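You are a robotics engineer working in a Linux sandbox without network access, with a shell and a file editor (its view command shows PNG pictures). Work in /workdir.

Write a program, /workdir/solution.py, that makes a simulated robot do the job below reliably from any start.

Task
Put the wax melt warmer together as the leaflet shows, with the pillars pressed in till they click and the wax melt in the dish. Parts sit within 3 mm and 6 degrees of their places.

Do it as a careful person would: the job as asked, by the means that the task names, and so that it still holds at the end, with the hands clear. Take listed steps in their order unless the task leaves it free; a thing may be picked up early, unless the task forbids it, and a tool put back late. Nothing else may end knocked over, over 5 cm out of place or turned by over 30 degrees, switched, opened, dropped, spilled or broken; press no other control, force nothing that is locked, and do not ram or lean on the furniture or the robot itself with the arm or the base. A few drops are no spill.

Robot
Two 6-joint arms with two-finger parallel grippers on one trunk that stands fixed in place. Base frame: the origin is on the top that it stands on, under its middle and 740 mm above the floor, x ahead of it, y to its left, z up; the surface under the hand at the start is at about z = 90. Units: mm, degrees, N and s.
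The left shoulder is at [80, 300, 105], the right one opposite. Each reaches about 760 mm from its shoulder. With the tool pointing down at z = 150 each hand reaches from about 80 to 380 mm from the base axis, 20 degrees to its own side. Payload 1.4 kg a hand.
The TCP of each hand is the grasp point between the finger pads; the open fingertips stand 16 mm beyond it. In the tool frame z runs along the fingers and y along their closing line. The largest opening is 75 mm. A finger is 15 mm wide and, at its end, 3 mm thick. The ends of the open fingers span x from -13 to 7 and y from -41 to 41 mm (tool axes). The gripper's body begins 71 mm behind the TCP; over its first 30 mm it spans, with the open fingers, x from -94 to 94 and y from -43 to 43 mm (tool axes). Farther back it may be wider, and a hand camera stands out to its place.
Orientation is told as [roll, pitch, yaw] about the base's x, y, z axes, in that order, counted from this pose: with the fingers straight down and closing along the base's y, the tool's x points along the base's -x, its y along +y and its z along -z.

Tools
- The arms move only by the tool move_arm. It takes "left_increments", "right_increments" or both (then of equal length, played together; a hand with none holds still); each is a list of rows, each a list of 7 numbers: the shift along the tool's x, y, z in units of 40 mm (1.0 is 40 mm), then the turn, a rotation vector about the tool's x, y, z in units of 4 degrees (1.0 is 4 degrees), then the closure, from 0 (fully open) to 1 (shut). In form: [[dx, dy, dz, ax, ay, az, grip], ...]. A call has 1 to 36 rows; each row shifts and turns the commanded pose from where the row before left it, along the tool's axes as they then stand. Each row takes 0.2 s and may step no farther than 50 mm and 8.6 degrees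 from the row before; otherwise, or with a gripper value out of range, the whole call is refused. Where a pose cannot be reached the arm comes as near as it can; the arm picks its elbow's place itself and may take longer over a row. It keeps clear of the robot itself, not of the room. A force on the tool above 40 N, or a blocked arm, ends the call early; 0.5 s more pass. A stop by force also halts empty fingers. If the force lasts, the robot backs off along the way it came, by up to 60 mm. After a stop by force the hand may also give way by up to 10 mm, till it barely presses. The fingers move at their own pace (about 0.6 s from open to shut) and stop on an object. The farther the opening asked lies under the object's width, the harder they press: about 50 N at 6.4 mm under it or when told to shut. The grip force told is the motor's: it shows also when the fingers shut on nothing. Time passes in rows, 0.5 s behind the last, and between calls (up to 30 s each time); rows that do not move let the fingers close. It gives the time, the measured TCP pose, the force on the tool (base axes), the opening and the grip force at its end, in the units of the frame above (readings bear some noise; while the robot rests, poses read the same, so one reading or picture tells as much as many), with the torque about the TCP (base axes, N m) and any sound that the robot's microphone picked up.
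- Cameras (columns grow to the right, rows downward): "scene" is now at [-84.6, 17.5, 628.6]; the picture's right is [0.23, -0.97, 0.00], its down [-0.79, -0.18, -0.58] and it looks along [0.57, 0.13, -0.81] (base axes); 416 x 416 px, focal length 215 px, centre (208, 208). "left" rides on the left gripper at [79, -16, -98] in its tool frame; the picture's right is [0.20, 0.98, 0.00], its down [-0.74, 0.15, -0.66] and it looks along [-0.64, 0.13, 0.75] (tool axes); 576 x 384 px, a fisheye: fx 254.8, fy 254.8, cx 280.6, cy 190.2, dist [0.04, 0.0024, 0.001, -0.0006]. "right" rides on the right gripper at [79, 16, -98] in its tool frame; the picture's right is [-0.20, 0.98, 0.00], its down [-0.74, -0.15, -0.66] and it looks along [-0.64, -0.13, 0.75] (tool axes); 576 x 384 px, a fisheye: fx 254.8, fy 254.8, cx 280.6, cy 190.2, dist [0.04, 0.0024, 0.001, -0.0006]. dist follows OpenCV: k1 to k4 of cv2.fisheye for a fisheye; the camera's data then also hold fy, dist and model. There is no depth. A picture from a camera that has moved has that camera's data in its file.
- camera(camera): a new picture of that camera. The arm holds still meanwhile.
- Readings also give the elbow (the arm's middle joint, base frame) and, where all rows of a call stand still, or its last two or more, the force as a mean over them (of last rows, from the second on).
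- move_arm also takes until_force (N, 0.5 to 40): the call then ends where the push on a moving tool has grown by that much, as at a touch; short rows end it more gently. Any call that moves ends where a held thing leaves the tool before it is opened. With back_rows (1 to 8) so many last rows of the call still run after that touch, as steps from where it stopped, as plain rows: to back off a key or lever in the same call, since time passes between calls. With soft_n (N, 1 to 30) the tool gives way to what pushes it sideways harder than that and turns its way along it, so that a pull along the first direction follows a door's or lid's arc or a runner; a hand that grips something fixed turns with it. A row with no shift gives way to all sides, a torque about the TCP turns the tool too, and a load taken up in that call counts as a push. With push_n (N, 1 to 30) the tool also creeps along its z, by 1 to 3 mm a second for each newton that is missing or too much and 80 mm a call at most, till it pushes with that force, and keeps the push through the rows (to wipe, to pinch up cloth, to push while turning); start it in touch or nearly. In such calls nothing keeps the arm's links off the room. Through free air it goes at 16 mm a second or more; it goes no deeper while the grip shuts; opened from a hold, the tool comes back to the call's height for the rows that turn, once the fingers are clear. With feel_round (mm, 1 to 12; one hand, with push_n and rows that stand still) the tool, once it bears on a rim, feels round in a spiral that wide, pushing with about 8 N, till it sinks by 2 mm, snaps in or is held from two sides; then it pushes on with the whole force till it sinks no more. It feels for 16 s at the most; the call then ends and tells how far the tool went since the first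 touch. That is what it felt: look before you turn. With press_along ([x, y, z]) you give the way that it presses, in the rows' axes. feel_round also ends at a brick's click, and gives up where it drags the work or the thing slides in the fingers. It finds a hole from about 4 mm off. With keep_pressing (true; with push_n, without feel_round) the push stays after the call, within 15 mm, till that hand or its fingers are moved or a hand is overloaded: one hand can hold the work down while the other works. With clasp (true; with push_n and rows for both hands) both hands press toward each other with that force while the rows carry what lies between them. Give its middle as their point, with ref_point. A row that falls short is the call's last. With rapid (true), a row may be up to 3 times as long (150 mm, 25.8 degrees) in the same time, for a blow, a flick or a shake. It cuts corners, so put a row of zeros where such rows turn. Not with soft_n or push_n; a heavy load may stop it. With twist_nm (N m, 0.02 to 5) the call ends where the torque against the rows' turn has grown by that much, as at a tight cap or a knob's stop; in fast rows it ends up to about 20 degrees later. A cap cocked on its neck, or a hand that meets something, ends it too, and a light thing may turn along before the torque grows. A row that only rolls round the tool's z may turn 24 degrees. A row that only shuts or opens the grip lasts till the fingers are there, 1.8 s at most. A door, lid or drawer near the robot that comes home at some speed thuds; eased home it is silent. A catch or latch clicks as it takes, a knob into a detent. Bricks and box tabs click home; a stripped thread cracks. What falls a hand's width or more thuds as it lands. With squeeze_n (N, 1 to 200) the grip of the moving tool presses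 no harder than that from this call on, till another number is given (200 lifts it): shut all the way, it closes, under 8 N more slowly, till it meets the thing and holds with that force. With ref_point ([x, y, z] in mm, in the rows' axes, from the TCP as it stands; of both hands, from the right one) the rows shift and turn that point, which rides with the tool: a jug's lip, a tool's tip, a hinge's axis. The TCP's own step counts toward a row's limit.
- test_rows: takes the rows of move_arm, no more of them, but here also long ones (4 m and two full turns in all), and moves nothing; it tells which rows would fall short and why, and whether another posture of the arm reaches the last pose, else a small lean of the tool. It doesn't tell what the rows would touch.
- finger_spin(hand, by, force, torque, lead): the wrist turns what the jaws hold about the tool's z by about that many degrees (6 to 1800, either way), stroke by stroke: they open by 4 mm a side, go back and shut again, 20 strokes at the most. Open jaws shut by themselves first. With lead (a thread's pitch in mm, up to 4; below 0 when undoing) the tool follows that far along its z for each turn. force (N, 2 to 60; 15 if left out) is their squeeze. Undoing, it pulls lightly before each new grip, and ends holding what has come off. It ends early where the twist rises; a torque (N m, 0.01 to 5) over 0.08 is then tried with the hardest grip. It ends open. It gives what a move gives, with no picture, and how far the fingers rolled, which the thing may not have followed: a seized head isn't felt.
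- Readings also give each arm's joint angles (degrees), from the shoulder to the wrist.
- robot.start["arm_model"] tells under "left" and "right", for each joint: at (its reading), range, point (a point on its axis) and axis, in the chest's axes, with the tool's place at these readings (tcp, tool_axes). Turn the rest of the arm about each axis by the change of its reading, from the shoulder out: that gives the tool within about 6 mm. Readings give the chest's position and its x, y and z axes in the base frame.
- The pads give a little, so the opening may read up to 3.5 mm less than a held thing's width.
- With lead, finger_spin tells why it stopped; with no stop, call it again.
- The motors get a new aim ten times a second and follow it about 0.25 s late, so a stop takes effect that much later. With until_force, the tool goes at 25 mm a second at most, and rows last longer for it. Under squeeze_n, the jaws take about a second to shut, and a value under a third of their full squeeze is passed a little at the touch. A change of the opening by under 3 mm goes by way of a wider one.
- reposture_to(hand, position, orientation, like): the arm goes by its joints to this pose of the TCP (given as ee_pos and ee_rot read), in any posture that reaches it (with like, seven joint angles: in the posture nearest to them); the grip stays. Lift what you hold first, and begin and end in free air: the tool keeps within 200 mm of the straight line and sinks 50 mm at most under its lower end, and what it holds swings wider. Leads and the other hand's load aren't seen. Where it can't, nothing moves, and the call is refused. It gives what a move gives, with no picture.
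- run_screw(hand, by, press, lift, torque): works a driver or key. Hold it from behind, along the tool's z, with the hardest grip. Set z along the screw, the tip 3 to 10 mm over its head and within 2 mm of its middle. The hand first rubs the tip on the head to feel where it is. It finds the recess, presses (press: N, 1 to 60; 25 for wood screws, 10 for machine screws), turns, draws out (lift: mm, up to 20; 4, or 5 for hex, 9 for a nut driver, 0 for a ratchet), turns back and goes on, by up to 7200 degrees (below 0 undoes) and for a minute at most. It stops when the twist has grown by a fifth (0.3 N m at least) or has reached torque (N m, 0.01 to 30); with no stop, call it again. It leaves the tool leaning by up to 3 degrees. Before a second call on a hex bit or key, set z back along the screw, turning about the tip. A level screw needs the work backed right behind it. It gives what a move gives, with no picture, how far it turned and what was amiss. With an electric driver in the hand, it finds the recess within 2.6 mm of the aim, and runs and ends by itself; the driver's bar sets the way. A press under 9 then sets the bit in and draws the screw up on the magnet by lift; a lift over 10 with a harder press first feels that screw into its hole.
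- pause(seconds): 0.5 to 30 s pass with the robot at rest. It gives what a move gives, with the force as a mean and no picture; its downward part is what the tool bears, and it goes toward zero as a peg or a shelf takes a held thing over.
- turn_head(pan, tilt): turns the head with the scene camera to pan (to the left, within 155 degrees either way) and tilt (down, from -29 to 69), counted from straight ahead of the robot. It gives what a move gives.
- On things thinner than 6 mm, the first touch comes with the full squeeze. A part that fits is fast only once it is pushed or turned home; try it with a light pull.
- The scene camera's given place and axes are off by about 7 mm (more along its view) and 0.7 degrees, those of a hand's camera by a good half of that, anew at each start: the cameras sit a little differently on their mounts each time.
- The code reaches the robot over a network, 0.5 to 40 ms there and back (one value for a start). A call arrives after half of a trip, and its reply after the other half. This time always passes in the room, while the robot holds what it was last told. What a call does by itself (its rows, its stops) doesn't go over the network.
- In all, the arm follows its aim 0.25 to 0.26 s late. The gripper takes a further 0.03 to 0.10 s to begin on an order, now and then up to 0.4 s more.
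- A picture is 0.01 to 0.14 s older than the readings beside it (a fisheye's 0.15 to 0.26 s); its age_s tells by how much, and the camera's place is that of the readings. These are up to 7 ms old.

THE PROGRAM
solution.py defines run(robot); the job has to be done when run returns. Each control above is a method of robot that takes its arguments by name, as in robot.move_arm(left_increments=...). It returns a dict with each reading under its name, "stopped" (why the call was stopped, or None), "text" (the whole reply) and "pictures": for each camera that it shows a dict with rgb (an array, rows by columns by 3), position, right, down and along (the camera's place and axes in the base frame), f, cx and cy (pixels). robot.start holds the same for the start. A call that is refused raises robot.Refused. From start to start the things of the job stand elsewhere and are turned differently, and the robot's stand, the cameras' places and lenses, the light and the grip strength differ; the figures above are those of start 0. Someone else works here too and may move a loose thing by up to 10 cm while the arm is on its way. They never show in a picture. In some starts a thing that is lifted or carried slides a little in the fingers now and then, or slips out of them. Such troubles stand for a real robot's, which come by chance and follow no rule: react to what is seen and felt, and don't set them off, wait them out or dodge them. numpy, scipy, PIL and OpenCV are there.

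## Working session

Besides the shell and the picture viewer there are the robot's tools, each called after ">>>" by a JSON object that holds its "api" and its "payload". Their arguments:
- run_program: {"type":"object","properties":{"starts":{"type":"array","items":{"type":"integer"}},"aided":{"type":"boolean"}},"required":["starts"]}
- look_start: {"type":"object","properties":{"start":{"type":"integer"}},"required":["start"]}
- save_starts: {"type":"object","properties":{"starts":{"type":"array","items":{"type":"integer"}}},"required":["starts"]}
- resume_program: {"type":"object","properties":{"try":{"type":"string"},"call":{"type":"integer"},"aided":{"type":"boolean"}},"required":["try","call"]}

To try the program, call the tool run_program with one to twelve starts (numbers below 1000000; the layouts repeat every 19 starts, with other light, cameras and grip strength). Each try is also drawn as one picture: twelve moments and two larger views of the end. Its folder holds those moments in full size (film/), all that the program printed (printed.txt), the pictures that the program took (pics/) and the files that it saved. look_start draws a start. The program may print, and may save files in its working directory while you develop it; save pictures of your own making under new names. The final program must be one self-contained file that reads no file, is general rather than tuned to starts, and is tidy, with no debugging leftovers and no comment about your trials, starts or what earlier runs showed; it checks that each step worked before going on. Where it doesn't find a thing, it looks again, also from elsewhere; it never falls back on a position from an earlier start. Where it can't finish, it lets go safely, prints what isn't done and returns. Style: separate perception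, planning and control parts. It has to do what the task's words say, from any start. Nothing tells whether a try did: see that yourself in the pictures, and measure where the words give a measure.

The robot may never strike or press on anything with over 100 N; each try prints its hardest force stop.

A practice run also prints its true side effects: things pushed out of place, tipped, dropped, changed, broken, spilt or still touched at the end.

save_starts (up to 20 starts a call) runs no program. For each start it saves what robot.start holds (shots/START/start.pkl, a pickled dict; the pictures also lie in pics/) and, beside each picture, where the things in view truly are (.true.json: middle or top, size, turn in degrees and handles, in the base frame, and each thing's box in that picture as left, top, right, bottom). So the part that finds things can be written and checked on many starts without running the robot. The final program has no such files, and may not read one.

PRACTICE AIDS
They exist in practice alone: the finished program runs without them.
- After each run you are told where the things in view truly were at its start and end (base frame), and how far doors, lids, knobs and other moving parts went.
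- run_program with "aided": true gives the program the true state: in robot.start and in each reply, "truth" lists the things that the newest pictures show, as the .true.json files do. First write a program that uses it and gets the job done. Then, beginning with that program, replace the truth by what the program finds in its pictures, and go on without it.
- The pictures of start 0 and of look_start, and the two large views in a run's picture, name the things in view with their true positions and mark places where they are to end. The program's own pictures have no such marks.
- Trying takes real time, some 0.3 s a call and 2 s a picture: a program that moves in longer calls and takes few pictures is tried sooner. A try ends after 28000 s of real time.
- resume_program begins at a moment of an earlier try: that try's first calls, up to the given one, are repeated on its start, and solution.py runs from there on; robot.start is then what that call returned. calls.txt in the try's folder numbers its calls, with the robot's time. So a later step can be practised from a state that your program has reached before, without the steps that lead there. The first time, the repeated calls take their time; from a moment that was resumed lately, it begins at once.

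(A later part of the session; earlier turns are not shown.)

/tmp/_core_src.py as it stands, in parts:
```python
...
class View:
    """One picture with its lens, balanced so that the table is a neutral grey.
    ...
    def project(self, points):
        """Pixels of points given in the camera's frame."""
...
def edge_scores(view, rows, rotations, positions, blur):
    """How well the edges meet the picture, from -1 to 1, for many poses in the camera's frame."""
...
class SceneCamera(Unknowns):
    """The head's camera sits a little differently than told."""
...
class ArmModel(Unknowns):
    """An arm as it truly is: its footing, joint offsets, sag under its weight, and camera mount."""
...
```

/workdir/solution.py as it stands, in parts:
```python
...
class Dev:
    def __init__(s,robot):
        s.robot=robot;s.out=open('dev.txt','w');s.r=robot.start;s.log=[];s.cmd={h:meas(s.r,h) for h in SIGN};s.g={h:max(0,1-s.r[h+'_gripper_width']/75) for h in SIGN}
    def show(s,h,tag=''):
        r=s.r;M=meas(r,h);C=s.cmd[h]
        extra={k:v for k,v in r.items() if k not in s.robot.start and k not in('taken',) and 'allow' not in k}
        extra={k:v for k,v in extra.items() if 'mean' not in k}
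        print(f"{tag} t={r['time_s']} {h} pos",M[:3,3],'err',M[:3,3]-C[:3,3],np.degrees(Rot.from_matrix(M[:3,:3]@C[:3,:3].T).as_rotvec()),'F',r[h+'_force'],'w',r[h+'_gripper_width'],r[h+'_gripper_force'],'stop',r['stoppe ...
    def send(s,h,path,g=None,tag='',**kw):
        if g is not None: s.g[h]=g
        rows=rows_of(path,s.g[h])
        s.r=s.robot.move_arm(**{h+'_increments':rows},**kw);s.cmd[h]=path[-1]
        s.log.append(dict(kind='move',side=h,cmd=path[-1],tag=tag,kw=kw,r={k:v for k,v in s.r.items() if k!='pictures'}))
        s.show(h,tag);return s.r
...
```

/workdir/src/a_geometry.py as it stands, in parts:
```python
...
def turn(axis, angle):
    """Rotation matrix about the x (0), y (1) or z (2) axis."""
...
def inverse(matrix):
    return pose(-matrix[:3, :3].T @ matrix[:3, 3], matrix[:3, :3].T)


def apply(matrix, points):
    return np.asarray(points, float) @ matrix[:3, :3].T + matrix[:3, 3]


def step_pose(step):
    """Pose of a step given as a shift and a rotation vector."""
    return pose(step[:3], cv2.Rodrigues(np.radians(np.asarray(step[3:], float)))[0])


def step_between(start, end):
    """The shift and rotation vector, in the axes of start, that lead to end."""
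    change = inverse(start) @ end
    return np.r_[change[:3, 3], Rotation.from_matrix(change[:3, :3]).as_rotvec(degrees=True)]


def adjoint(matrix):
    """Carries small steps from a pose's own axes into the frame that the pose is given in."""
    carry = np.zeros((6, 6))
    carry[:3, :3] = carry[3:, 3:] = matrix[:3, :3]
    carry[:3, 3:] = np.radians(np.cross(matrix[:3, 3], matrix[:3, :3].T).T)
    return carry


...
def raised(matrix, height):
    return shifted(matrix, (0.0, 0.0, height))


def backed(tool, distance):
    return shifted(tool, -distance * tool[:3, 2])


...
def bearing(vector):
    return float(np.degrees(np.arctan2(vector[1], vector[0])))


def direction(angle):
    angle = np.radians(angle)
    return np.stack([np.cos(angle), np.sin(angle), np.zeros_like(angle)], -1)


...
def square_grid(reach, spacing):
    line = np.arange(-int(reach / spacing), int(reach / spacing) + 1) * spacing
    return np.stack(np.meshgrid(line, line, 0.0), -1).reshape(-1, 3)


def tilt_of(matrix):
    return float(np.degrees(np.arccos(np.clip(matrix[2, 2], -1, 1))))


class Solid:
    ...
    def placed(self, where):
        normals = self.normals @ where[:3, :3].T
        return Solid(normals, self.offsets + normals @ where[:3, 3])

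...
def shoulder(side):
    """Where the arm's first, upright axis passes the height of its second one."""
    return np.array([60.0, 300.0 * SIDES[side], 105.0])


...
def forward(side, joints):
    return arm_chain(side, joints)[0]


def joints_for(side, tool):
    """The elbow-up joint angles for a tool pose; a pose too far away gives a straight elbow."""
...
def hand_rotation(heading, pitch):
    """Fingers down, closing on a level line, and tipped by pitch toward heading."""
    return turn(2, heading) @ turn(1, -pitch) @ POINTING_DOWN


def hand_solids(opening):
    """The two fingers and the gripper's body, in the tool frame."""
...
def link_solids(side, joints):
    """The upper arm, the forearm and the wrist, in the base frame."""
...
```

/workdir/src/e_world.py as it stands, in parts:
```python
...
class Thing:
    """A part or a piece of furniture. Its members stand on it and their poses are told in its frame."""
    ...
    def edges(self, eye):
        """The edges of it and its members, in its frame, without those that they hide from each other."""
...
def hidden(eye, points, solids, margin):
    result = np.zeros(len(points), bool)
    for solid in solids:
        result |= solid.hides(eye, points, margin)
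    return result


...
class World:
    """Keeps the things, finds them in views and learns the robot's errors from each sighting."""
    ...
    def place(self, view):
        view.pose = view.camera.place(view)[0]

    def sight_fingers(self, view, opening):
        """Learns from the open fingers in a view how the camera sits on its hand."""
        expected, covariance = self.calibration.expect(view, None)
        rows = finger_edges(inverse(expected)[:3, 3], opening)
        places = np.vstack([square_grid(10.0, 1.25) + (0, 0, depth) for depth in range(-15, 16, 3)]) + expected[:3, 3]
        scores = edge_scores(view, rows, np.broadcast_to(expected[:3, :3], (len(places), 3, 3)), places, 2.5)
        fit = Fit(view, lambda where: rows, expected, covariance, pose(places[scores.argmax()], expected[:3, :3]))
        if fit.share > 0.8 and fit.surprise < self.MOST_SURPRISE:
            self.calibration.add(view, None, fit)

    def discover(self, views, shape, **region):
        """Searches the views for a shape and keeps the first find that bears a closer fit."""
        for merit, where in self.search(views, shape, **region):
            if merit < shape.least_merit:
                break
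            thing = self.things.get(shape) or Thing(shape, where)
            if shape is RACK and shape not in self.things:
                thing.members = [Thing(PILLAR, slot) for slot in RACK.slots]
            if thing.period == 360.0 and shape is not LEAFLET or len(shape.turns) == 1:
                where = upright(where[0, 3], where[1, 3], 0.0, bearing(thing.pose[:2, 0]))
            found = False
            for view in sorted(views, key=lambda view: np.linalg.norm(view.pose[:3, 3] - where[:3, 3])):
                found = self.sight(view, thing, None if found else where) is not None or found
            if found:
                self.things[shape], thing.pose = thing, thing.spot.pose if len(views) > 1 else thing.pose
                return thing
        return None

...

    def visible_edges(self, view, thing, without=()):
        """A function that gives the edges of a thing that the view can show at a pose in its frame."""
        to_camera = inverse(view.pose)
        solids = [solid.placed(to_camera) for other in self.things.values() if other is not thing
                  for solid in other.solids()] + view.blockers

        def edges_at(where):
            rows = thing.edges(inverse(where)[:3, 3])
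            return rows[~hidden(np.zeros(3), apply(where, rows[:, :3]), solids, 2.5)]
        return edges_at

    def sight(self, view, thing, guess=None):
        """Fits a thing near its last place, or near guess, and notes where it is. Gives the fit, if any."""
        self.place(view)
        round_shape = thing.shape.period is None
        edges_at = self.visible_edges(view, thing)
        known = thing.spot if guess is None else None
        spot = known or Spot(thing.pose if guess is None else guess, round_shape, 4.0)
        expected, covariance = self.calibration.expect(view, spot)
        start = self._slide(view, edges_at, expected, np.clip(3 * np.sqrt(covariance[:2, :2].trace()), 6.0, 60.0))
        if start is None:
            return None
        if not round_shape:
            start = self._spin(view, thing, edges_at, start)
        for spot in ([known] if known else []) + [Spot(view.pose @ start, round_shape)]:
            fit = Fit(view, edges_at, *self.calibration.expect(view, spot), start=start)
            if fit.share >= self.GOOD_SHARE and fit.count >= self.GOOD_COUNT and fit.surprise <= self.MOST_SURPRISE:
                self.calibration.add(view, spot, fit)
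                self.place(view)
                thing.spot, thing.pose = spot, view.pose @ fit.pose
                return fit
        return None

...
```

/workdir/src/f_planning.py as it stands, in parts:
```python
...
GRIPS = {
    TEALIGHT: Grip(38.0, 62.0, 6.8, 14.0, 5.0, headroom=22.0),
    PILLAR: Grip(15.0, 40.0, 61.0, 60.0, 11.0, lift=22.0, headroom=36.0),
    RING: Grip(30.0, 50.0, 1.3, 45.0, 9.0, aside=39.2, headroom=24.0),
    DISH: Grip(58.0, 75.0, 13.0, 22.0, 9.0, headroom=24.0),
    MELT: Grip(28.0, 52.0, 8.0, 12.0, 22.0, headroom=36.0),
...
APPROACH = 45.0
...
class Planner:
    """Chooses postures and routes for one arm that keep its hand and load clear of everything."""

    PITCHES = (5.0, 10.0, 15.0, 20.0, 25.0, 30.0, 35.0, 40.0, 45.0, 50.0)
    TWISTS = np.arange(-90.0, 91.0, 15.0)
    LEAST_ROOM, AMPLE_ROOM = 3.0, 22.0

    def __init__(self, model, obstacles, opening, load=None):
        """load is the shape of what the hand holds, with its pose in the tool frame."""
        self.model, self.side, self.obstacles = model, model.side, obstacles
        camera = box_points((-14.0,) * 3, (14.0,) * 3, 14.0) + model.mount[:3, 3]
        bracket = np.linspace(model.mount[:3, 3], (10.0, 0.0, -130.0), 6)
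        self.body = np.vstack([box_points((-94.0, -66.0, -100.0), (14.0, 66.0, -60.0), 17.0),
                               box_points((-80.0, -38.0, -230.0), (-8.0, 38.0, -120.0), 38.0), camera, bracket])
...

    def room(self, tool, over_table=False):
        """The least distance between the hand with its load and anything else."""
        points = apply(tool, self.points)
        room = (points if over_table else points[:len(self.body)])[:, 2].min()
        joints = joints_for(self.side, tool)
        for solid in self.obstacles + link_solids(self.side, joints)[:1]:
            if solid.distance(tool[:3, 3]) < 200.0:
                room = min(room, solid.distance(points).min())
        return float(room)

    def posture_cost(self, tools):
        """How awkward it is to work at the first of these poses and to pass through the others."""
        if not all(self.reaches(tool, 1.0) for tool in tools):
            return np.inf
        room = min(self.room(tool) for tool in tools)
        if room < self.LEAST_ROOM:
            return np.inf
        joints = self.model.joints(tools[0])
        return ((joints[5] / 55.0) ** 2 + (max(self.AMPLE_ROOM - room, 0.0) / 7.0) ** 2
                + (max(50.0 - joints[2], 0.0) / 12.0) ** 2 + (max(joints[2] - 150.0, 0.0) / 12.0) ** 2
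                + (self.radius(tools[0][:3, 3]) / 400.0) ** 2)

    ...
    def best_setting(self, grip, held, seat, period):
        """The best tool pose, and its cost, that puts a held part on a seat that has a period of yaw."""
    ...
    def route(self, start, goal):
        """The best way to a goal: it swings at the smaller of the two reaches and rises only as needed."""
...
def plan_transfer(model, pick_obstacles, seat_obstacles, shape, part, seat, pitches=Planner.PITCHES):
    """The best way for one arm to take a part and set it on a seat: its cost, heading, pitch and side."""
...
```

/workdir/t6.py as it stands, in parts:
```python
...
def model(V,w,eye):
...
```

```bash
cd /workdir && python3 - <<'EOF'
p='src/f_planning.py';s=open(p).read()
a=s.index("    def room(self");b=s.index("    def posture_cost")
s=s[:a]+'''    def room(self, tool, passing=False):
        """The room round the hand and its load. At work, guided by sight, the fingers need less of it."""
        points, split = apply(tool, self.points), len(self.body)
        gaps = points[:, 2].copy()
        if not passing:
            gaps[split:] = np.inf
        for solid in self.obstacles + link_solids(self.side, joints_for(self.side, tool))[:1]:
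            if solid.distance(tool[:3, 3]) < 200.0:
                gaps = np.minimum(gaps, solid.distance(points))
        return float(min(gaps[:split].min() - 3.0, gaps[split:].min() * (1.0 if passing else 2.0)))

'''+s[b:]
s=s.replace("LEAST_ROOM, AMPLE_ROOM = 3.0, 22.0","LEAST_ROOM, AMPLE_ROOM = 4.0, 20.0")
open(p,'w').write(s)
p='src/e_world.py';s=open(p).read()
s=s.replace('''    def discover(self''','''    def sight_held(self, view, shape, expected, spread):
        """Fits a part in the fingers. expected and spread are told in the tool frame."""
        to_camera = inverse(view.camera.mount)
        carry = adjoint(inverse(expected))

        def edges_at(where):
            rows = shape.edges(inverse(where)[:3, 3])
            return rows[~hidden(np.zeros(3), apply(where, rows[:, :3]), view.blockers, 2.0)]

        start = to_camera @ expected
        rows = edges_at(start)
        if spread[0] > 2.0 and len(rows) >= 12:
            slips = [to_camera @ pose(shift[[0, 2, 1]], turn(1, angle)) @ expected
                     for shift in square_grid(2.0 * spread[0], 1.0) for angle in np.linspace(-2, 2, 17) * spread[4]]
            slips = np.array(slips)
            start = slips[edge_scores(view, rows, slips[:, :3, :3], slips[:, :3, 3], 2.0).argmax()]
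        fit = Fit(view, edges_at, to_camera @ expected, (carry * np.square(spread)) @ carry.T, start)
        return view.camera.mount @ fit.pose if self._good(fit) else None

    def sight_member(self, view, thing, member, spread):
        """Fits one member on its own, just after its thing was sighted. Gives its pose in the thing's frame."""
        to_camera = inverse(view.pose)
        around = [solid.placed(to_camera) for solid in self.solids(without=member)] + view.blockers
        middle = apply(to_camera @ thing.pose @ member.pose, (0.0, 0.0, member.shape.height - 1.0))
        around = [solid for solid in around if solid.distance(middle) > 0.0]

        def edges_at(where):
            rows = member.shape.edges(inverse(where)[:3, 3])
            return rows[~hidden(np.zeros(3), apply(where, rows[:, :3]), around, 1.5)]

        fit = Fit(view, edges_at, to_camera @ thing.pose @ member.pose, np.diag(spread) ** 2)
        return inverse(thing.pose) @ view.pose @ fit.pose if self._good(fit) else None

    def _good(self, fit):
        return fit.share >= self.GOOD_SHARE and fit.count >= self.GOOD_COUNT and fit.surprise <= self.MOST_SURPRISE

    def discover(self''')
s=s.replace("            if fit.share >= self.GOOD_SHARE and fit.count >= self.GOOD_COUNT and fit.surprise <= self.MOST_SURPRISE:\n","            if self._good(fit):\n")
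s=s.replace("def visible_edges(self, view, thing, without=()):","def visible_edges(self, view, thing):")
open(p,'w').write(s)
EOF
cat > src/g_control.py <<'EOF'


# ======================================================================================
# Control: one arm, moved in true poses
# ======================================================================================

class Trouble(Exception):
    """A step did not work out."""


class Arm:
    MOST_ROWS = 36

    def __init__(self, robot, side):
        self.robot, self.side, self.load = robot, side, None
        self._note(robot.start)
        self.closure = 0.0
        self.model = ArmModel(side, inverse(self.told) @ View(robot.start["pictures"][side]).told_pose)

    def _note(self, reply):
        rotation = Rotation.from_euler("xyz", reply[self.side + "_ee_rot"], degrees=True).as_matrix()
        self.told = pose(reply[self.side + "_ee_pos"], rotation @ POINTING_DOWN)
        self.opening = reply[self.side + "_gripper_width"]
        self.force = np.array(reply[self.side + "_force"])
        self.reply = reply

    @property
    def joints(self):
        return joints_for(self.side, self.told)

    @property
    def pose(self):
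        return self.model.tool(self.joints)

    def solids(self):
        return link_solids(self.side, self.joints) + [solid.placed(self.pose) for solid in hand_solids(self.opening)]

    def _send(self, steps, **options):
        """Sends steps as rows; tells whether all of them were made."""
        rows = [[*map(float, np.r_[step[:3] / 40.0, step[3:] / 4.0]), float(self.closure)] for step in steps]
        for first in range(0, len(rows), self.MOST_ROWS):
            reply = self.robot.move_arm(**{self.side + "_increments": rows[first:first + self.MOST_ROWS]}, **options)
            self._note(reply)
            if reply["stopped"] or any("out of reach" in key for key in reply):
                return False
        return True

    def follow(self, path, pace=30.0, **options):
        """Goes through true poses, at most pace mm a row; tells whether it came to the end."""
        steps, last = [], self.told
        for goal in path:
            goal = forward(self.side, self.model.joints(goal))
            whole = step_between(last, goal)
            count = int(max(np.linalg.norm(whole[:3]) / pace, np.linalg.norm(whole[3:]) / 7.0)) + 1
            marks = [last @ step_pose(whole * k / count) for k in range(count + 1)]
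            steps += [step_between(start, end) for start, end in zip(marks, marks[1:])]
            last = goal
        return self._send(steps, **options)

    def settle(self, goal, tolerance=0.5):
        """Takes out what the soft joints left of the way to goal."""
        for _ in range(3):
            if np.linalg.norm(self.pose[:3, 3] - goal[:3, 3]) <= tolerance:
                return
            self.follow([goal])

    def open_to(self, opening):
        self.closure = float(np.clip(1.0 - opening / FULL_OPENING, 0.0, 1.0))
        self._send([np.zeros(6)])

    def shut(self, squeeze):
        self.closure = 1.0
        self._send([np.zeros(6)] * 2, squeeze_n=squeeze)
EOF
cat > src/h_job.py <<'EOF'


# ======================================================================================
# The job
# ======================================================================================

TEALIGHT_SEAT = pose((0.0, 0.0, 17.0))
PILLAR_SEATS = [pose(hole + (0.0, 0.0, 11.0)) for hole in HOLES]
RING_SEAT = pose((0.0, 0.0, 100.0))
DISH_SEAT = pose((0.0, 0.0, 100.0))
MELT_SEAT = pose((0.0, 0.0, 111.0))


class Assembler:
    FIRM_GRIP = np.array([0.6, 0.25, 0.6, 0.5, 1.0, 0.5])
    RING_GRIP = np.array([0.8, 1.2, 0.6, 2.0, 1.0, 2.0])
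    SLIPPED = np.array([5.0, 0.0, 5.0, 1.0, 7.0, 2.0])

    def __init__(self, robot):
        self.robot = robot
        self.arms = {side: Arm(robot, side) for side in SIDES}
        self.scene_camera = SceneCamera()
        self.world = World([arm.model for arm in self.arms.values()] + [self.scene_camera])
        self.finger_views = dict.fromkeys(SIDES, 0)

    # ---- Looking ----

    def look(self, arm=None):
        """A new view from an arm's hand, or from the head."""
        name = arm.side if arm else "scene"
        view = View(self.robot.camera(camera=name)["pictures"][name])
        view.camera = arm.model if arm else self.scene_camera
        if arm:
            arm.told = view.told_pose @ inverse(arm.model.told_mount)
            view.joints = arm.joints
            if arm.opening > 70.0 and self.finger_views[name] < 4:
                self.finger_views[name] += self.world.sight_fingers(view, arm.opening)
            view.blockers = [solid.placed(inverse(arm.model.mount)) for solid in hand_solids(arm.opening)]
        self.world.place(view)
        others = FIXED_SOLIDS + [solid for other in self.arms.values() if other is not arm for solid in other.solids()]
        view.blockers += [solid.placed(inverse(view.pose)) for solid in others]
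        if arm and arm.load:
            self.check_load(arm, view)
            view.blockers.append(arm.load.shape.solid().placed(inverse(arm.model.mount) @ arm.load.pose))
        return view

    def check_load(self, arm, view):
        load = arm.load
        spread = self.RING_GRIP if load.shape is RING else self.FIRM_GRIP
        found = self.world.sight_held(view, load.shape, load.gripped, spread)
        if found is None:
            found = self.world.sight_held(view, load.shape, load.gripped, spread + self.SLIPPED)
            load.gripped = load.gripped if found is None else found
        load.pose = load.pose if found is None else found

    def locate(self, view, thing):
        """Finds a thing in a view, where it was or wherever nearby it has been moved to."""
        return bool(self.world.sight(view, thing)
                    or self.world.discover([view], thing.shape, centre=thing.pose[:3, 3], reach=150.0, slack=0.0))

    def lookout(self, arm, azimuth, radius=190.0):
        position = shoulder(arm.side) + radius * direction(azimuth) + (0, 0, 80.0)
        return pose(position, hand_rotation(azimuth, 11.0))

    def survey(self):
        left, right = self.arms["left"], self.arms["right"]
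        for arm in (right, left):
            start = arm.pose
            azimuth = bearing(start[:3, 3] - shoulder(arm.side))
            arm.follow([pose((start[0, 3], start[1, 3], max(start[2, 3], 160.0)), hand_rotation(azimuth, 9.0))])
            self.travel(arm, self.lookout(arm, azimuth))
        self.travel(left, self.lookout(left, 85.0))
        views = [self.look()]
        for arm, azimuths in ((left, (50.0, 10.0, -25.0, -60.0)), (right, (50.0, 10.0))):
            for azimuth in azimuths:
                self.travel(arm, self.lookout(arm, azimuth))
                views.append(self.look(arm))
                if azimuth == -60.0:
                    self.travel(arm, self.lookout(arm, -10.0))
                    views.append(self.look())
        heads = [view for view in views if view.camera is self.scene_camera]
        self.world.discover(heads, LEAFLET, slack=5.0)
        for shape, slack in ((RING, 20.0), (BASE, 10.0), (RACK, 10.0), (MELT, 5.0), (DISH, 5.0), (TEALIGHT, 5.0)):
            self.world.discover(views, shape, slack=slack)
        for thing in self.world.things.values():
            thing.pose = thing.spot.pose

    # ---- Moving ----

    def obstacles(self, arm, without=None):
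        others = [solid for other in self.arms.values() if other is not arm for solid in other.solids()]
        return self.world.solids(without) + FIXED_SOLIDS + others

    def seat_obstacles(self, arm, shape, without=None):
        """What a hand has to keep clear of at a seat: all but what the part goes onto."""
        stand = self.world.things[BASE]
        solids = [solid for thing in self.world.things.values() if thing is not stand for solid in thing.solids(without)]
        if shape is PILLAR:
            solids += stand.solids()[1:]
        return solids + FIXED_SOLIDS

    def travel(self, arm, goal):
        load = (arm.load.shape, arm.load.pose) if arm.load else None
        path = Planner(arm.model, self.obstacles(arm), arm.opening, load).route(arm.pose, goal)
        if path is None:
            raise Trouble("no clear way for the " + arm.side + " hand")
        if len(path) > 1 and not arm.follow(path[1:]):
            raise Trouble("the " + arm.side + " hand was stopped on its way")

    def park(self, arm):
        self.travel(arm, self.lookout(arm, 10.0 * SIDES[arm.side]))

    # ---- Taking and setting ----

    def part_pose(self, thing, member):
        return thing.pose if member is None else thing.pose @ member.pose

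    def plan(self, arm, thing, member, seat):
        part = member or thing
        return plan_transfer(arm.model, self.world.solids(part) + FIXED_SOLIDS, self.seat_obstacles(arm, part.shape, part),
                             part.shape, self.part_pose(thing, member), seat)

    def take(self, arm, thing, member, seat):
        part = member or thing
        grip = GRIPS[part.shape]
        arm.open_to(grip.opening)
        planned_for = None
        for _ in range(6):
            where = self.part_pose(thing, member)
            change = step_between(planned_for, where) if planned_for is not None else np.full(6, np.inf)
            if np.linalg.norm(change[:3]) > 12.0 or (part.shape.period and abs(change[5]) > 10.0):
                how, planned_for = self.plan(arm, thing, member, seat)[1], where
                if how is None:
                    raise Trouble("the " + part.shape.name + " is out of reach")
                self.travel(arm, backed(grip.tool(where, *how), APPROACH))
            else:
                hover = backed(grip.tool(where, *how), APPROACH)
                if np.linalg.norm(hover[:3, 3] - arm.pose[:3, 3]) < 4.0:
                    break
                arm.follow([hover])
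            if not self.locate(self.look(arm), thing):
                raise Trouble("the " + thing.shape.name + " is not where it was")
        arm.follow([backed(grip.tool(where, *how), 12.0)], pace=12.0)
        for distance in (0.0, None):
            view = self.look(arm)
            self.world.sight(view, thing)
            where = self.part_pose(thing, member)
            if member:
                own = self.world.sight_member(view, thing, member, (0.4, 0.4, 0.2, 0.6, 0.6, 0.1))
                where = where if own is None else thing.pose @ own
            if distance is not None:
                goal = grip.tool(where, *how)
                arm.follow([goal], pace=5.0)
                arm.settle(goal, 0.7)
        held = inverse(arm.pose) @ where
        arm.shut(grip.squeeze)
        if abs(arm.opening - grip.width) > 4.5:
            raise Trouble("the fingers missed the " + part.shape.name)
        if not grip.aside:
            held[1, 3] = 0.0
            held = pose(rotation=turn(0, np.degrees(np.arctan(-held[1, 2] / held[2, 2])) * -1.0)) @ held
            held[1, 3] = 0.0
        arm.load = SimpleNamespace(shape=part.shape, gripped=held, pose=held)
        if member:
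            thing.members.remove(member)
        else:
            del self.world.things[thing.shape]
        arm.follow([raised(arm.pose, grip.lift)], pace=6.0)
        self.look(arm)

    def put(self, arm, seat):
        stand, load = self.world.things[BASE], arm.load
        grip = GRIPS[load.shape]
        planner = Planner(arm.model, self.seat_obstacles(arm, load.shape), arm.opening + 10.0)
        tool, cost = planner.best_setting(grip, load.pose, stand.pose @ seat, load.shape.period)
        if not np.isfinite(cost):
            raise Trouble("the seat is out of reach")
        seat = inverse(stand.pose) @ tool @ load.pose
        self.travel(arm, raised(tool, grip.headroom))
        for attempt in range(6):
            if not self.locate(self.look(arm), stand):
                raise Trouble("the base is not where it was")
            tool = stand.pose @ seat @ inverse(load.pose)
            error = step_between(stand.pose @ raised(seat, grip.entry + 3.5), arm.pose @ load.pose)
            if np.hypot(*error[:2]) < 0.5 and abs(error[2]) < 1.5:
                break
            arm.follow([raised(tool, grip.entry + 3.5)], pace=8.0)
        arm.follow([raised(tool, 1.0 if load.shape is PILLAR else 0.0)], pace=3.0, until_force=9.0)
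        self.look(arm)
        if load.shape is PILLAR:
            arm.follow([raised(tool, -10.0)], pace=2.0, until_force=30.0)
            self.world.sight(self.look(arm), stand)
            arm.follow([raised(arm.pose, 1.0)])
        member = Thing(load.shape, seat)
        stand.members.append(member)
        arm.load = None
        arm.open_to(min(arm.opening + 10.0, FULL_OPENING))
        arm.follow([raised(arm.pose, 14.0), backed(raised(arm.pose, 14.0), 30.0)], pace=10.0)
        view = self.look(arm)
        self.world.sight(view, stand)
        self.world.sight_member(view, stand, member, (2.0, 2.0, 2.0, 2.0, 2.0, 2.0))

    def fit_part(self, shape, seat):
        stand, options = self.world.things[BASE], []
        for arm in self.arms.values():
            thing, member = self.world.things[RACK if shape is PILLAR else shape], None
            if shape is PILLAR:
                member = min(thing.members, key=lambda pillar: np.linalg.norm((thing.pose @ pillar.pose)[:3, 3] - shoulder(arm.side)))
                free = [hole for hole in PILLAR_SEATS
                        if all(np.linalg.norm(hole[:3, 3] - other.pose[:3, 3]) > 10.0 for other in stand.members)]
                seat = max(free, key=lambda hole: np.linalg.norm((stand.pose @ hole)[:3, 3] - shoulder(arm.side)))
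            cost = self.plan(arm, thing, member, stand.pose @ seat)[0] + (0.0 if arm is self.working else 2.0)
            options.append((cost, arm, thing, member, seat))
        cost, arm, thing, member, seat = min(options, key=lambda option: option[0])
        if arm is not self.working:
            self.park(self.working)
            self.working = arm
        self.take(arm, thing, member, stand.pose @ seat)
        self.put(arm, seat)

    def run(self):
        self.survey()
        self.working = self.arms["left"]
        for shape, seat in ((TEALIGHT, TEALIGHT_SEAT), (PILLAR, None), (PILLAR, None), (PILLAR, None),
                            (RING, RING_SEAT), (DISH, DISH_SEAT), (MELT, MELT_SEAT)):
            self.fit_part(shape, seat)
        self.park(self.working)


def run(robot):
    Assembler(robot).run()
EOF
python3 - <<'EOF'
p='/workdir/src/e_world.py';s=open(p).read()
s=s.replace('''        if fit.share > 0.8 and fit.surprise < self.MOST_SURPRISE:
            self.calibration.add(view, None, fit)
''','''        if fit.share < 0.8 or fit.surprise > self.MOST_SURPRISE:
            return False
        self.calibration.add(view, None, fit)
        return True
''')
open(p,'w').write(s)
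EOF
cat > dev/trace.py <<'EOF'


# ---------------- development tracing (not part of the final program) ----------------
import pickle, traceback, time, sys
np.set_printoptions(precision=2, suppress=True, linewidth=220)
class Trace:
    out=None; calls=[]; npic=0; fits=[]; view=None
def say(*a): print(*a,file=Trace.out,flush=True)
class Recorder:
    def __init__(s,robot):
        s._r=robot;s.start=robot.start;s.Refused=robot.Refused;Trace.calls.append(('start',{},s._slim(robot.start)))
    def _slim(s,r):
        r=dict(r)
        if r.get('pictures'):
            r['pictures']={k:dict(v,rgb=cv2.imencode('.png',np.asarray(v['rgb']))[1]) for k,v in r['pictures'].items()}
        return r
    def __getattr__(s,name):
        def call(**kw):
            r=getattr(s._r,name)(**kw);Trace.calls.append((name,kw,s._slim(r)));n=len(Trace.calls)-1
            if name=='camera': say(f"#{n} picture {kw['camera']}");Trace.truth=r.get('truth')
            else:
                h='left' if 'left_increments' in kw else 'right'
                extra={k:v for k,v in r.items() if k not in s.start and k!='taken' and 'allow' not in k and 'mean' not in k}
                say(f"#{n} {name} {h} n={len(kw.get(h+'_increments',[]))} t={r.get('time_s')}",{k:v for k,v in kw.items() if 'increments' not in k} or '',r.get(h+'_ee_pos'),'F',r.get(h+'_force'),'w',r.get(h+'_gripper_width'),r.get(h+'_gripper_force'),r['stopped'] or '',extra or '')
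            return r
        return call
_fit=Fit.__init__
def _fit_init(s,view,*a,**k):
    _fit(s,view,*a,**k);Trace.last=s
Fit.__init__=_fit_init
def _note(view,name,ok):
    f=Trace.last
    if f is None: return 'no fit'
    if hasattr(f,'rows'): Trace.fits.append((view.number,name,ok,view.project(apply(f.pose,f.rows[:,:3])).astype(np.float32),f.matched))
    return f"{'ok ' if ok else 'BAD'} sh {f.share:.2f} n {f.count} sur {f.surprise:.1f}"
_view=View.__init__
def _view_init(s,p): _view(s,p);s.number=len(Trace.calls)-1
View.__init__=_view_init
def _wrap(cls,name,report):
    old=getattr(cls,name)
    def new(s,*a,**k):
        Trace.last=None;r=old(s,*a,**k);report(s,r,*a,**k);return r
    setattr(cls,name,new)
def _p(T): return f"{T[:3,3]} yaw {bearing(T[:2,0]):.1f} tilt {tilt_of(T):.1f}"
_wrap(World,'sight',lambda s,r,view,thing,guess=None: say(f"    sight #{view.number} {thing.shape.name}",_note(view,thing.shape.name,r is not None),_p(thing.pose) if r else ''))
_wrap(World,'sight_held',lambda s,r,view,shape,exp,spread: say(f"    held {shape.name} {'loose' if spread[0]>2 else ''}",_note(view,'held',r is not None),step_between(np.eye(4),r@inverse(exp)) if r is not None else ''))
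_wrap(World,'sight_member',lambda s,r,view,thing,m,spread: say(f"    member {m.shape.name}",_note(view,'member',r is not None),step_between(m.pose,r) if r is not None else ''))
_wrap(World,'search',lambda s,r,views,shape,**k: say(f"    search {shape.name}",[(round(m,2),p[:2,3].round().tolist()) for m,p in r]))
_wrap(Assembler,'plan',lambda s,r,arm,*a: say("    plan",arm.side,round(r[0],1),np.round(r[1]) if r[1] else None))
def _enter(name):
    old=getattr(Assembler,name)
    def new(s,*a,**k):
        say(f"== {name}",*[getattr(x,'side',None) or getattr(x,'name',None) or getattr(getattr(x,'shape',None),'name','') for x in a]);return old(s,*a,**k)
    setattr(Assembler,name,new)
for _n in ('take','put','fit_part'): _enter(_n)
_trouble=Trouble.__init__
def _trouble_init(s,*a): say('!! TROUBLE',*a);_trouble(s,*a)
Trouble.__init__=_trouble_init
_ainit=Assembler.__init__
def _a_init(s,robot): _ainit(s,robot);Trace.job=s
Assembler.__init__=_a_init
_run=run
def run(robot):
    Trace.out=open('dev.txt','w');Trace.calls=[];Trace.fits=[];t0=time.process_time()
    try: _run(Recorder(robot))
    except Exception:
        say(traceback.format_exc());print(traceback.format_exc()[-300:])
    for a in Trace.job.arms.values(): say('model',a.side,a.model.values)
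    say('cpu',time.process_time()-t0)
    pickle.dump(dict(calls=Trace.calls,fits=Trace.fits),open('log.pkl','wb'))
EOF
cat > build.sh <<'EOF'
#!/bin/sh
cd /workdir
if [ "$1" = final ]; then cat src/*.py > solution.py; else cat src/*.py dev/trace.py > solution.py; fi
python3 -c "import ast;ast.parse(open('solution.py').read())" && wc -l solution.py
EOF
chmod +x build.sh; ./build.sh; df -h /workdir | tail -1; du -sh runs
```

```text
1590 solution.py
/dev/vda        252G  3.0G   79G   4% /
424M	runs
```

```bash
cd /workdir && ls && wc -l src/*.py dev/*.py && cat build.sh && cat src/a_geometry.py
```

```text
build.sh
dev
lay.py
lp.py
mont.py
pics
runs
shots
show.py
solution.py
src
start0
t1.py
t10.py
t11.py
t12.py
t13.py
t14.py
t15.py
t2.py
t3.py
t4.py
t5.py
t6.py
t7.py
t8.py
t9.py
v
  230 src/a_geometry.py
  256 src/b_vision.py
  133 src/c_shapes.py
  153 src/d_calibration.py
  243 src/e_world.py
  201 src/f_planning.py
   73 src/g_control.py
  231 src/h_job.py
   21 dev/core.py
    9 dev/data.py
   25 dev/e1.py
   30 dev/e2.py
   31 dev/e3.py
   18 dev/e4.py
   48 dev/fit0.py
   79 dev/kin.py
   70 dev/trace.py
   36 dev/vis.py
 1887 total
#!/bin/sh
cd /workdir
if [ "$1" = final ]; then cat src/*.py > solution.py; else cat src/*.py dev/trace.py > solution.py; fi
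python3 -c "import ast;ast.parse(open('solution.py').read())" && wc -l solution.py
"""Assembles the wax melt warmer: tealight, three pillars, ring, dish, wax melt.

Lengths are in mm and angles in degrees; poses are 4x4 matrices. The table top is z = 0.
The file runs from geometry over perception and planning to control and the job itself.
"""
import itertools
from types import SimpleNamespace

import cv2
import numpy as np
from scipy.linalg import block_diag
from scipy.spatial.transform import Rotation


# ======================================================================================
# Geometry
# ======================================================================================

def pose(position=(0.0, 0.0, 0.0), rotation=None):
    matrix = np.eye(4)
    matrix[:3, 3] = position
    if rotation is not None:
        matrix[:3, :3] = rotation
    return matrix


def turn(axis, angle):
    """Rotation matrix about the x (0), y (1) or z (2) axis."""
    c, s = np.cos(np.radians(angle)), np.sin(np.radians(angle))
    i, j = (axis + 1) % 3, (axis + 2) % 3
    matrix = np.eye(3)
    matrix[i, i], matrix[i, j], matrix[j, i], matrix[j, j] = c, -s, s, c
    return matrix


def upright(x, y, z=0.0, yaw=0.0):
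    return pose((x, y, z), turn(2, yaw))


def inverse(matrix):
    return pose(-matrix[:3, :3].T @ matrix[:3, 3], matrix[:3, :3].T)


def apply(matrix, points):
    return np.asarray(points, float) @ matrix[:3, :3].T + matrix[:3, 3]


def step_pose(step):
    """Pose of a step given as a shift and a rotation vector."""
    return pose(step[:3], cv2.Rodrigues(np.radians(np.asarray(step[3:], float)))[0])


def step_between(start, end):
    """The shift and rotation vector, in the axes of start, that lead to end."""
    change = inverse(start) @ end
    return np.r_[change[:3, 3], Rotation.from_matrix(change[:3, :3]).as_rotvec(degrees=True)]


def adjoint(matrix):
    """Carries small steps from a pose's own axes into the frame that the pose is given in."""
    carry = np.zeros((6, 6))
    carry[:3, :3] = carry[3:, 3:] = matrix[:3, :3]
    carry[:3, 3:] = np.radians(np.cross(matrix[:3, 3], matrix[:3, :3].T).T)
    return carry


def shifted(matrix, shift):
    return pose(matrix[:3, 3] + shift, matrix[:3, :3])


def raised(matrix, height):
    return shifted(matrix, (0.0, 0.0, height))


def backed(tool, distance):
    return shifted(tool, -distance * tool[:3, 2])


def unit(vectors):
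    vectors = np.asarray(vectors, float)
    return vectors / (np.linalg.norm(vectors, axis=-1, keepdims=True) + 1e-12)


def bearing(vector):
    return float(np.degrees(np.arctan2(vector[1], vector[0])))


def direction(angle):
    angle = np.radians(angle)
    return np.stack([np.cos(angle), np.sin(angle), np.zeros_like(angle)], -1)


def wrap(angle, period=360.0):
    return (angle + period / 2) % period - period / 2


def square_grid(reach, spacing):
    line = np.arange(-int(reach / spacing), int(reach / spacing) + 1) * spacing
    return np.stack(np.meshgrid(line, line, 0.0), -1).reshape(-1, 3)


def tilt_of(matrix):
    return float(np.degrees(np.arccos(np.clip(matrix[2, 2], -1, 1))))


class Solid:
    """A convex body, bounded by planes: a point is inside where normal . point <= offset."""

    def __init__(self, normals, offsets):
        length = np.linalg.norm(np.asarray(normals, float), axis=1)
        self.normals = np.asarray(normals, float) / length[:, None]
        self.offsets = np.asarray(offsets, float) / length

    @classmethod
    def box(cls, low, high):
        return cls(np.r_[np.eye(3), -np.eye(3)], np.r_[high, np.negative(low)])

    @classmethod
    def cylinder(cls, radius, bottom, top):
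        sides = 20 if radius > 20 else 10
        normals = np.r_[direction(np.arange(sides) * 360.0 / sides), [[0, 0, 1], [0, 0, -1]]]
        return cls(normals, np.r_[np.full(sides, radius), top, -bottom])

    def placed(self, where):
        normals = self.normals @ where[:3, :3].T
        return Solid(normals, self.offsets + normals @ where[:3, 3])

    def distance(self, points):
        """A lower bound of the points' distance from the body, negative inside it."""
        return (points @ self.normals.T - self.offsets).max(-1)

    def hides(self, eye, points, margin):
        """Tells for each point whether its line of sight passes through the grown body."""
        room = self.offsets + margin - self.normals @ eye
        rate = (points - eye) @ self.normals.T
        crossing = room / np.where(np.abs(rate) < 1e-9, 1e-9, rate)
        enters = np.where(rate <= -1e-9, crossing, 0.0).max(-1)
        leaves = np.where(rate > -1e-9, crossing, 1.0).min(-1)
        return np.maximum(enters, 0.0) < np.minimum(leaves, 1.0)


# ======================================================================================
# The arms: kinematics and the shape of a hand
# ======================================================================================

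SIDES = {"left": 1.0, "right": -1.0}
POINTING_DOWN = np.diag([-1.0, 1.0, -1.0])
UPPER_ARM, FOREARM, WRIST_LINK = 264.0, (245.0, 60.0), 74.0
WRIST_TO_TCP = np.array([44.0, 0.0, 166.3])
JOINT_LOW = np.array([-140.0, -82.0, 26.0, -84.0, 10.0, -112.0])
JOINT_HIGH = np.array([165.0, 112.0, 170.0, 85.0, 170.0, 112.0])
FULL_OPENING = 75.0


def shoulder(side):
    """Where the arm's first, upright axis passes the height of its second one."""
    return np.array([60.0, 300.0 * SIDES[side], 105.0])


def arm_chain(side, joints):
    """The tool's pose, and a point and the direction of each joint's axis."""
    sign = SIDES[side]
    links = ((2, -sign, 0, (20, 0, 0)), (1, 1, 0, (0, 0, UPPER_ARM)),
             (1, 1, 90, (FOREARM[0], 0, FOREARM[1])), (1, 1, 90, (0, 0, -WRIST_LINK)),
             (0, sign, 90, (0, 0, 0)), (2, sign, 0, (0, 0, 0)))
    point, rotation, points, axes = shoulder(side), np.eye(3), [], []
    for angle, (axis, sense, zero, link) in zip(joints, links):
        points.append(point)
        axes.append(sense * rotation[:, axis])
        rotation = rotation @ turn(axis, sense * (angle - zero))
        point = point + rotation @ link
    rotation = rotation @ POINTING_DOWN
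    return pose(point + rotation @ WRIST_TO_TCP, rotation), np.array(points), np.array(axes)


def forward(side, joints):
    return arm_chain(side, joints)[0]


def joints_for(side, tool):
    """The elbow-up joint angles for a tool pose; a pose too far away gives a straight elbow."""
    sign = SIDES[side]
    wrist = tool[:3, 3] - tool[:3, :3] @ WRIST_TO_TCP - shoulder(side)
    azimuth = bearing(wrist)
    local = turn(2, -azimuth) @ tool[:3, :3] @ POINTING_DOWN
    lean = np.arctan2(local[0, 2], local[2, 2])
    swing = np.degrees(np.arcsin(np.clip(-local[1, 2], -1, 1)))
    roll = np.degrees(np.arctan2(local[1, 0], local[1, 1]))
    out = np.hypot(wrist[0], wrist[1]) - 20.0 + WRIST_LINK * np.sin(lean)
    up = wrist[2] + WRIST_LINK * np.cos(lean)
    fore = np.hypot(*FOREARM)
    bend = np.arccos(np.clip((out ** 2 + up ** 2 - UPPER_ARM ** 2 - fore ** 2)
                             / (2 * UPPER_ARM * fore), -1, 1))
    rise = np.arctan2(up, out) + np.arctan2(fore * np.sin(bend), UPPER_ARM + fore * np.cos(bend))
    second = 90.0 - np.degrees(rise)
    third = np.degrees(bend + np.arctan2(FOREARM[1], FOREARM[0]))
    fourth = np.degrees(lean) + 180.0 - second - third
    return np.array([-sign * azimuth, second, third, fourth, 90.0 + sign * swing, sign * roll])


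def hand_rotation(heading, pitch):
    """Fingers down, closing on a level line, and tipped by pitch toward heading."""
    return turn(2, heading) @ turn(1, -pitch) @ POINTING_DOWN


def hand_solids(opening):
    """The two fingers and the gripper's body, in the tool frame."""
    solids = [Solid.box((-94, -66, -260), (14, 66, -60))]
    for sign in (-1, 1):
        finger = Solid([(0, -sign, 0), (1, 0, 0.04), (0, 0, 1), (0, 0, -1), (-1, 0, 0.81), (0, sign, 0.3)],
                       [0.0, 8.0, 16.5, 70.0, 17.5, 7.2])
        solids.append(finger.placed(pose((0, sign * opening / 2, 0))))
    return solids


def link_solids(side, joints):
    """The upper arm, the forearm and the wrist, in the base frame."""
    points = arm_chain(side, joints)[1]
    across = direction(90.0 - SIDES[side] * joints[0])
    solids = []
    for start, end, half in ((points[1], points[2], 42.0), (points[2], points[3], 55.0), (points[3], points[4], 40.0)):
        along = unit(end - start)
        link = Solid.box((-20.0, -half, -half), (np.linalg.norm(end - start) + half, half, half))
        solids.append(link.placed(pose(start, np.c_[along, across, np.cross(along, across)])))
    return solids


FIXED_SOLIDS = [Solid.cylinder(55.0, 0.0, 60.0), Solid.cylinder(30.0, 0.0, 250.0)] + [
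    solid.placed(upright(*shoulder(side)[:2])) for side in SIDES
    for solid in (Solid.cylinder(55.0, 0.0, 140.0), Solid.box((-38.0, -102.0, 0.0), (38.0, 102.0, 20.0)))]
```

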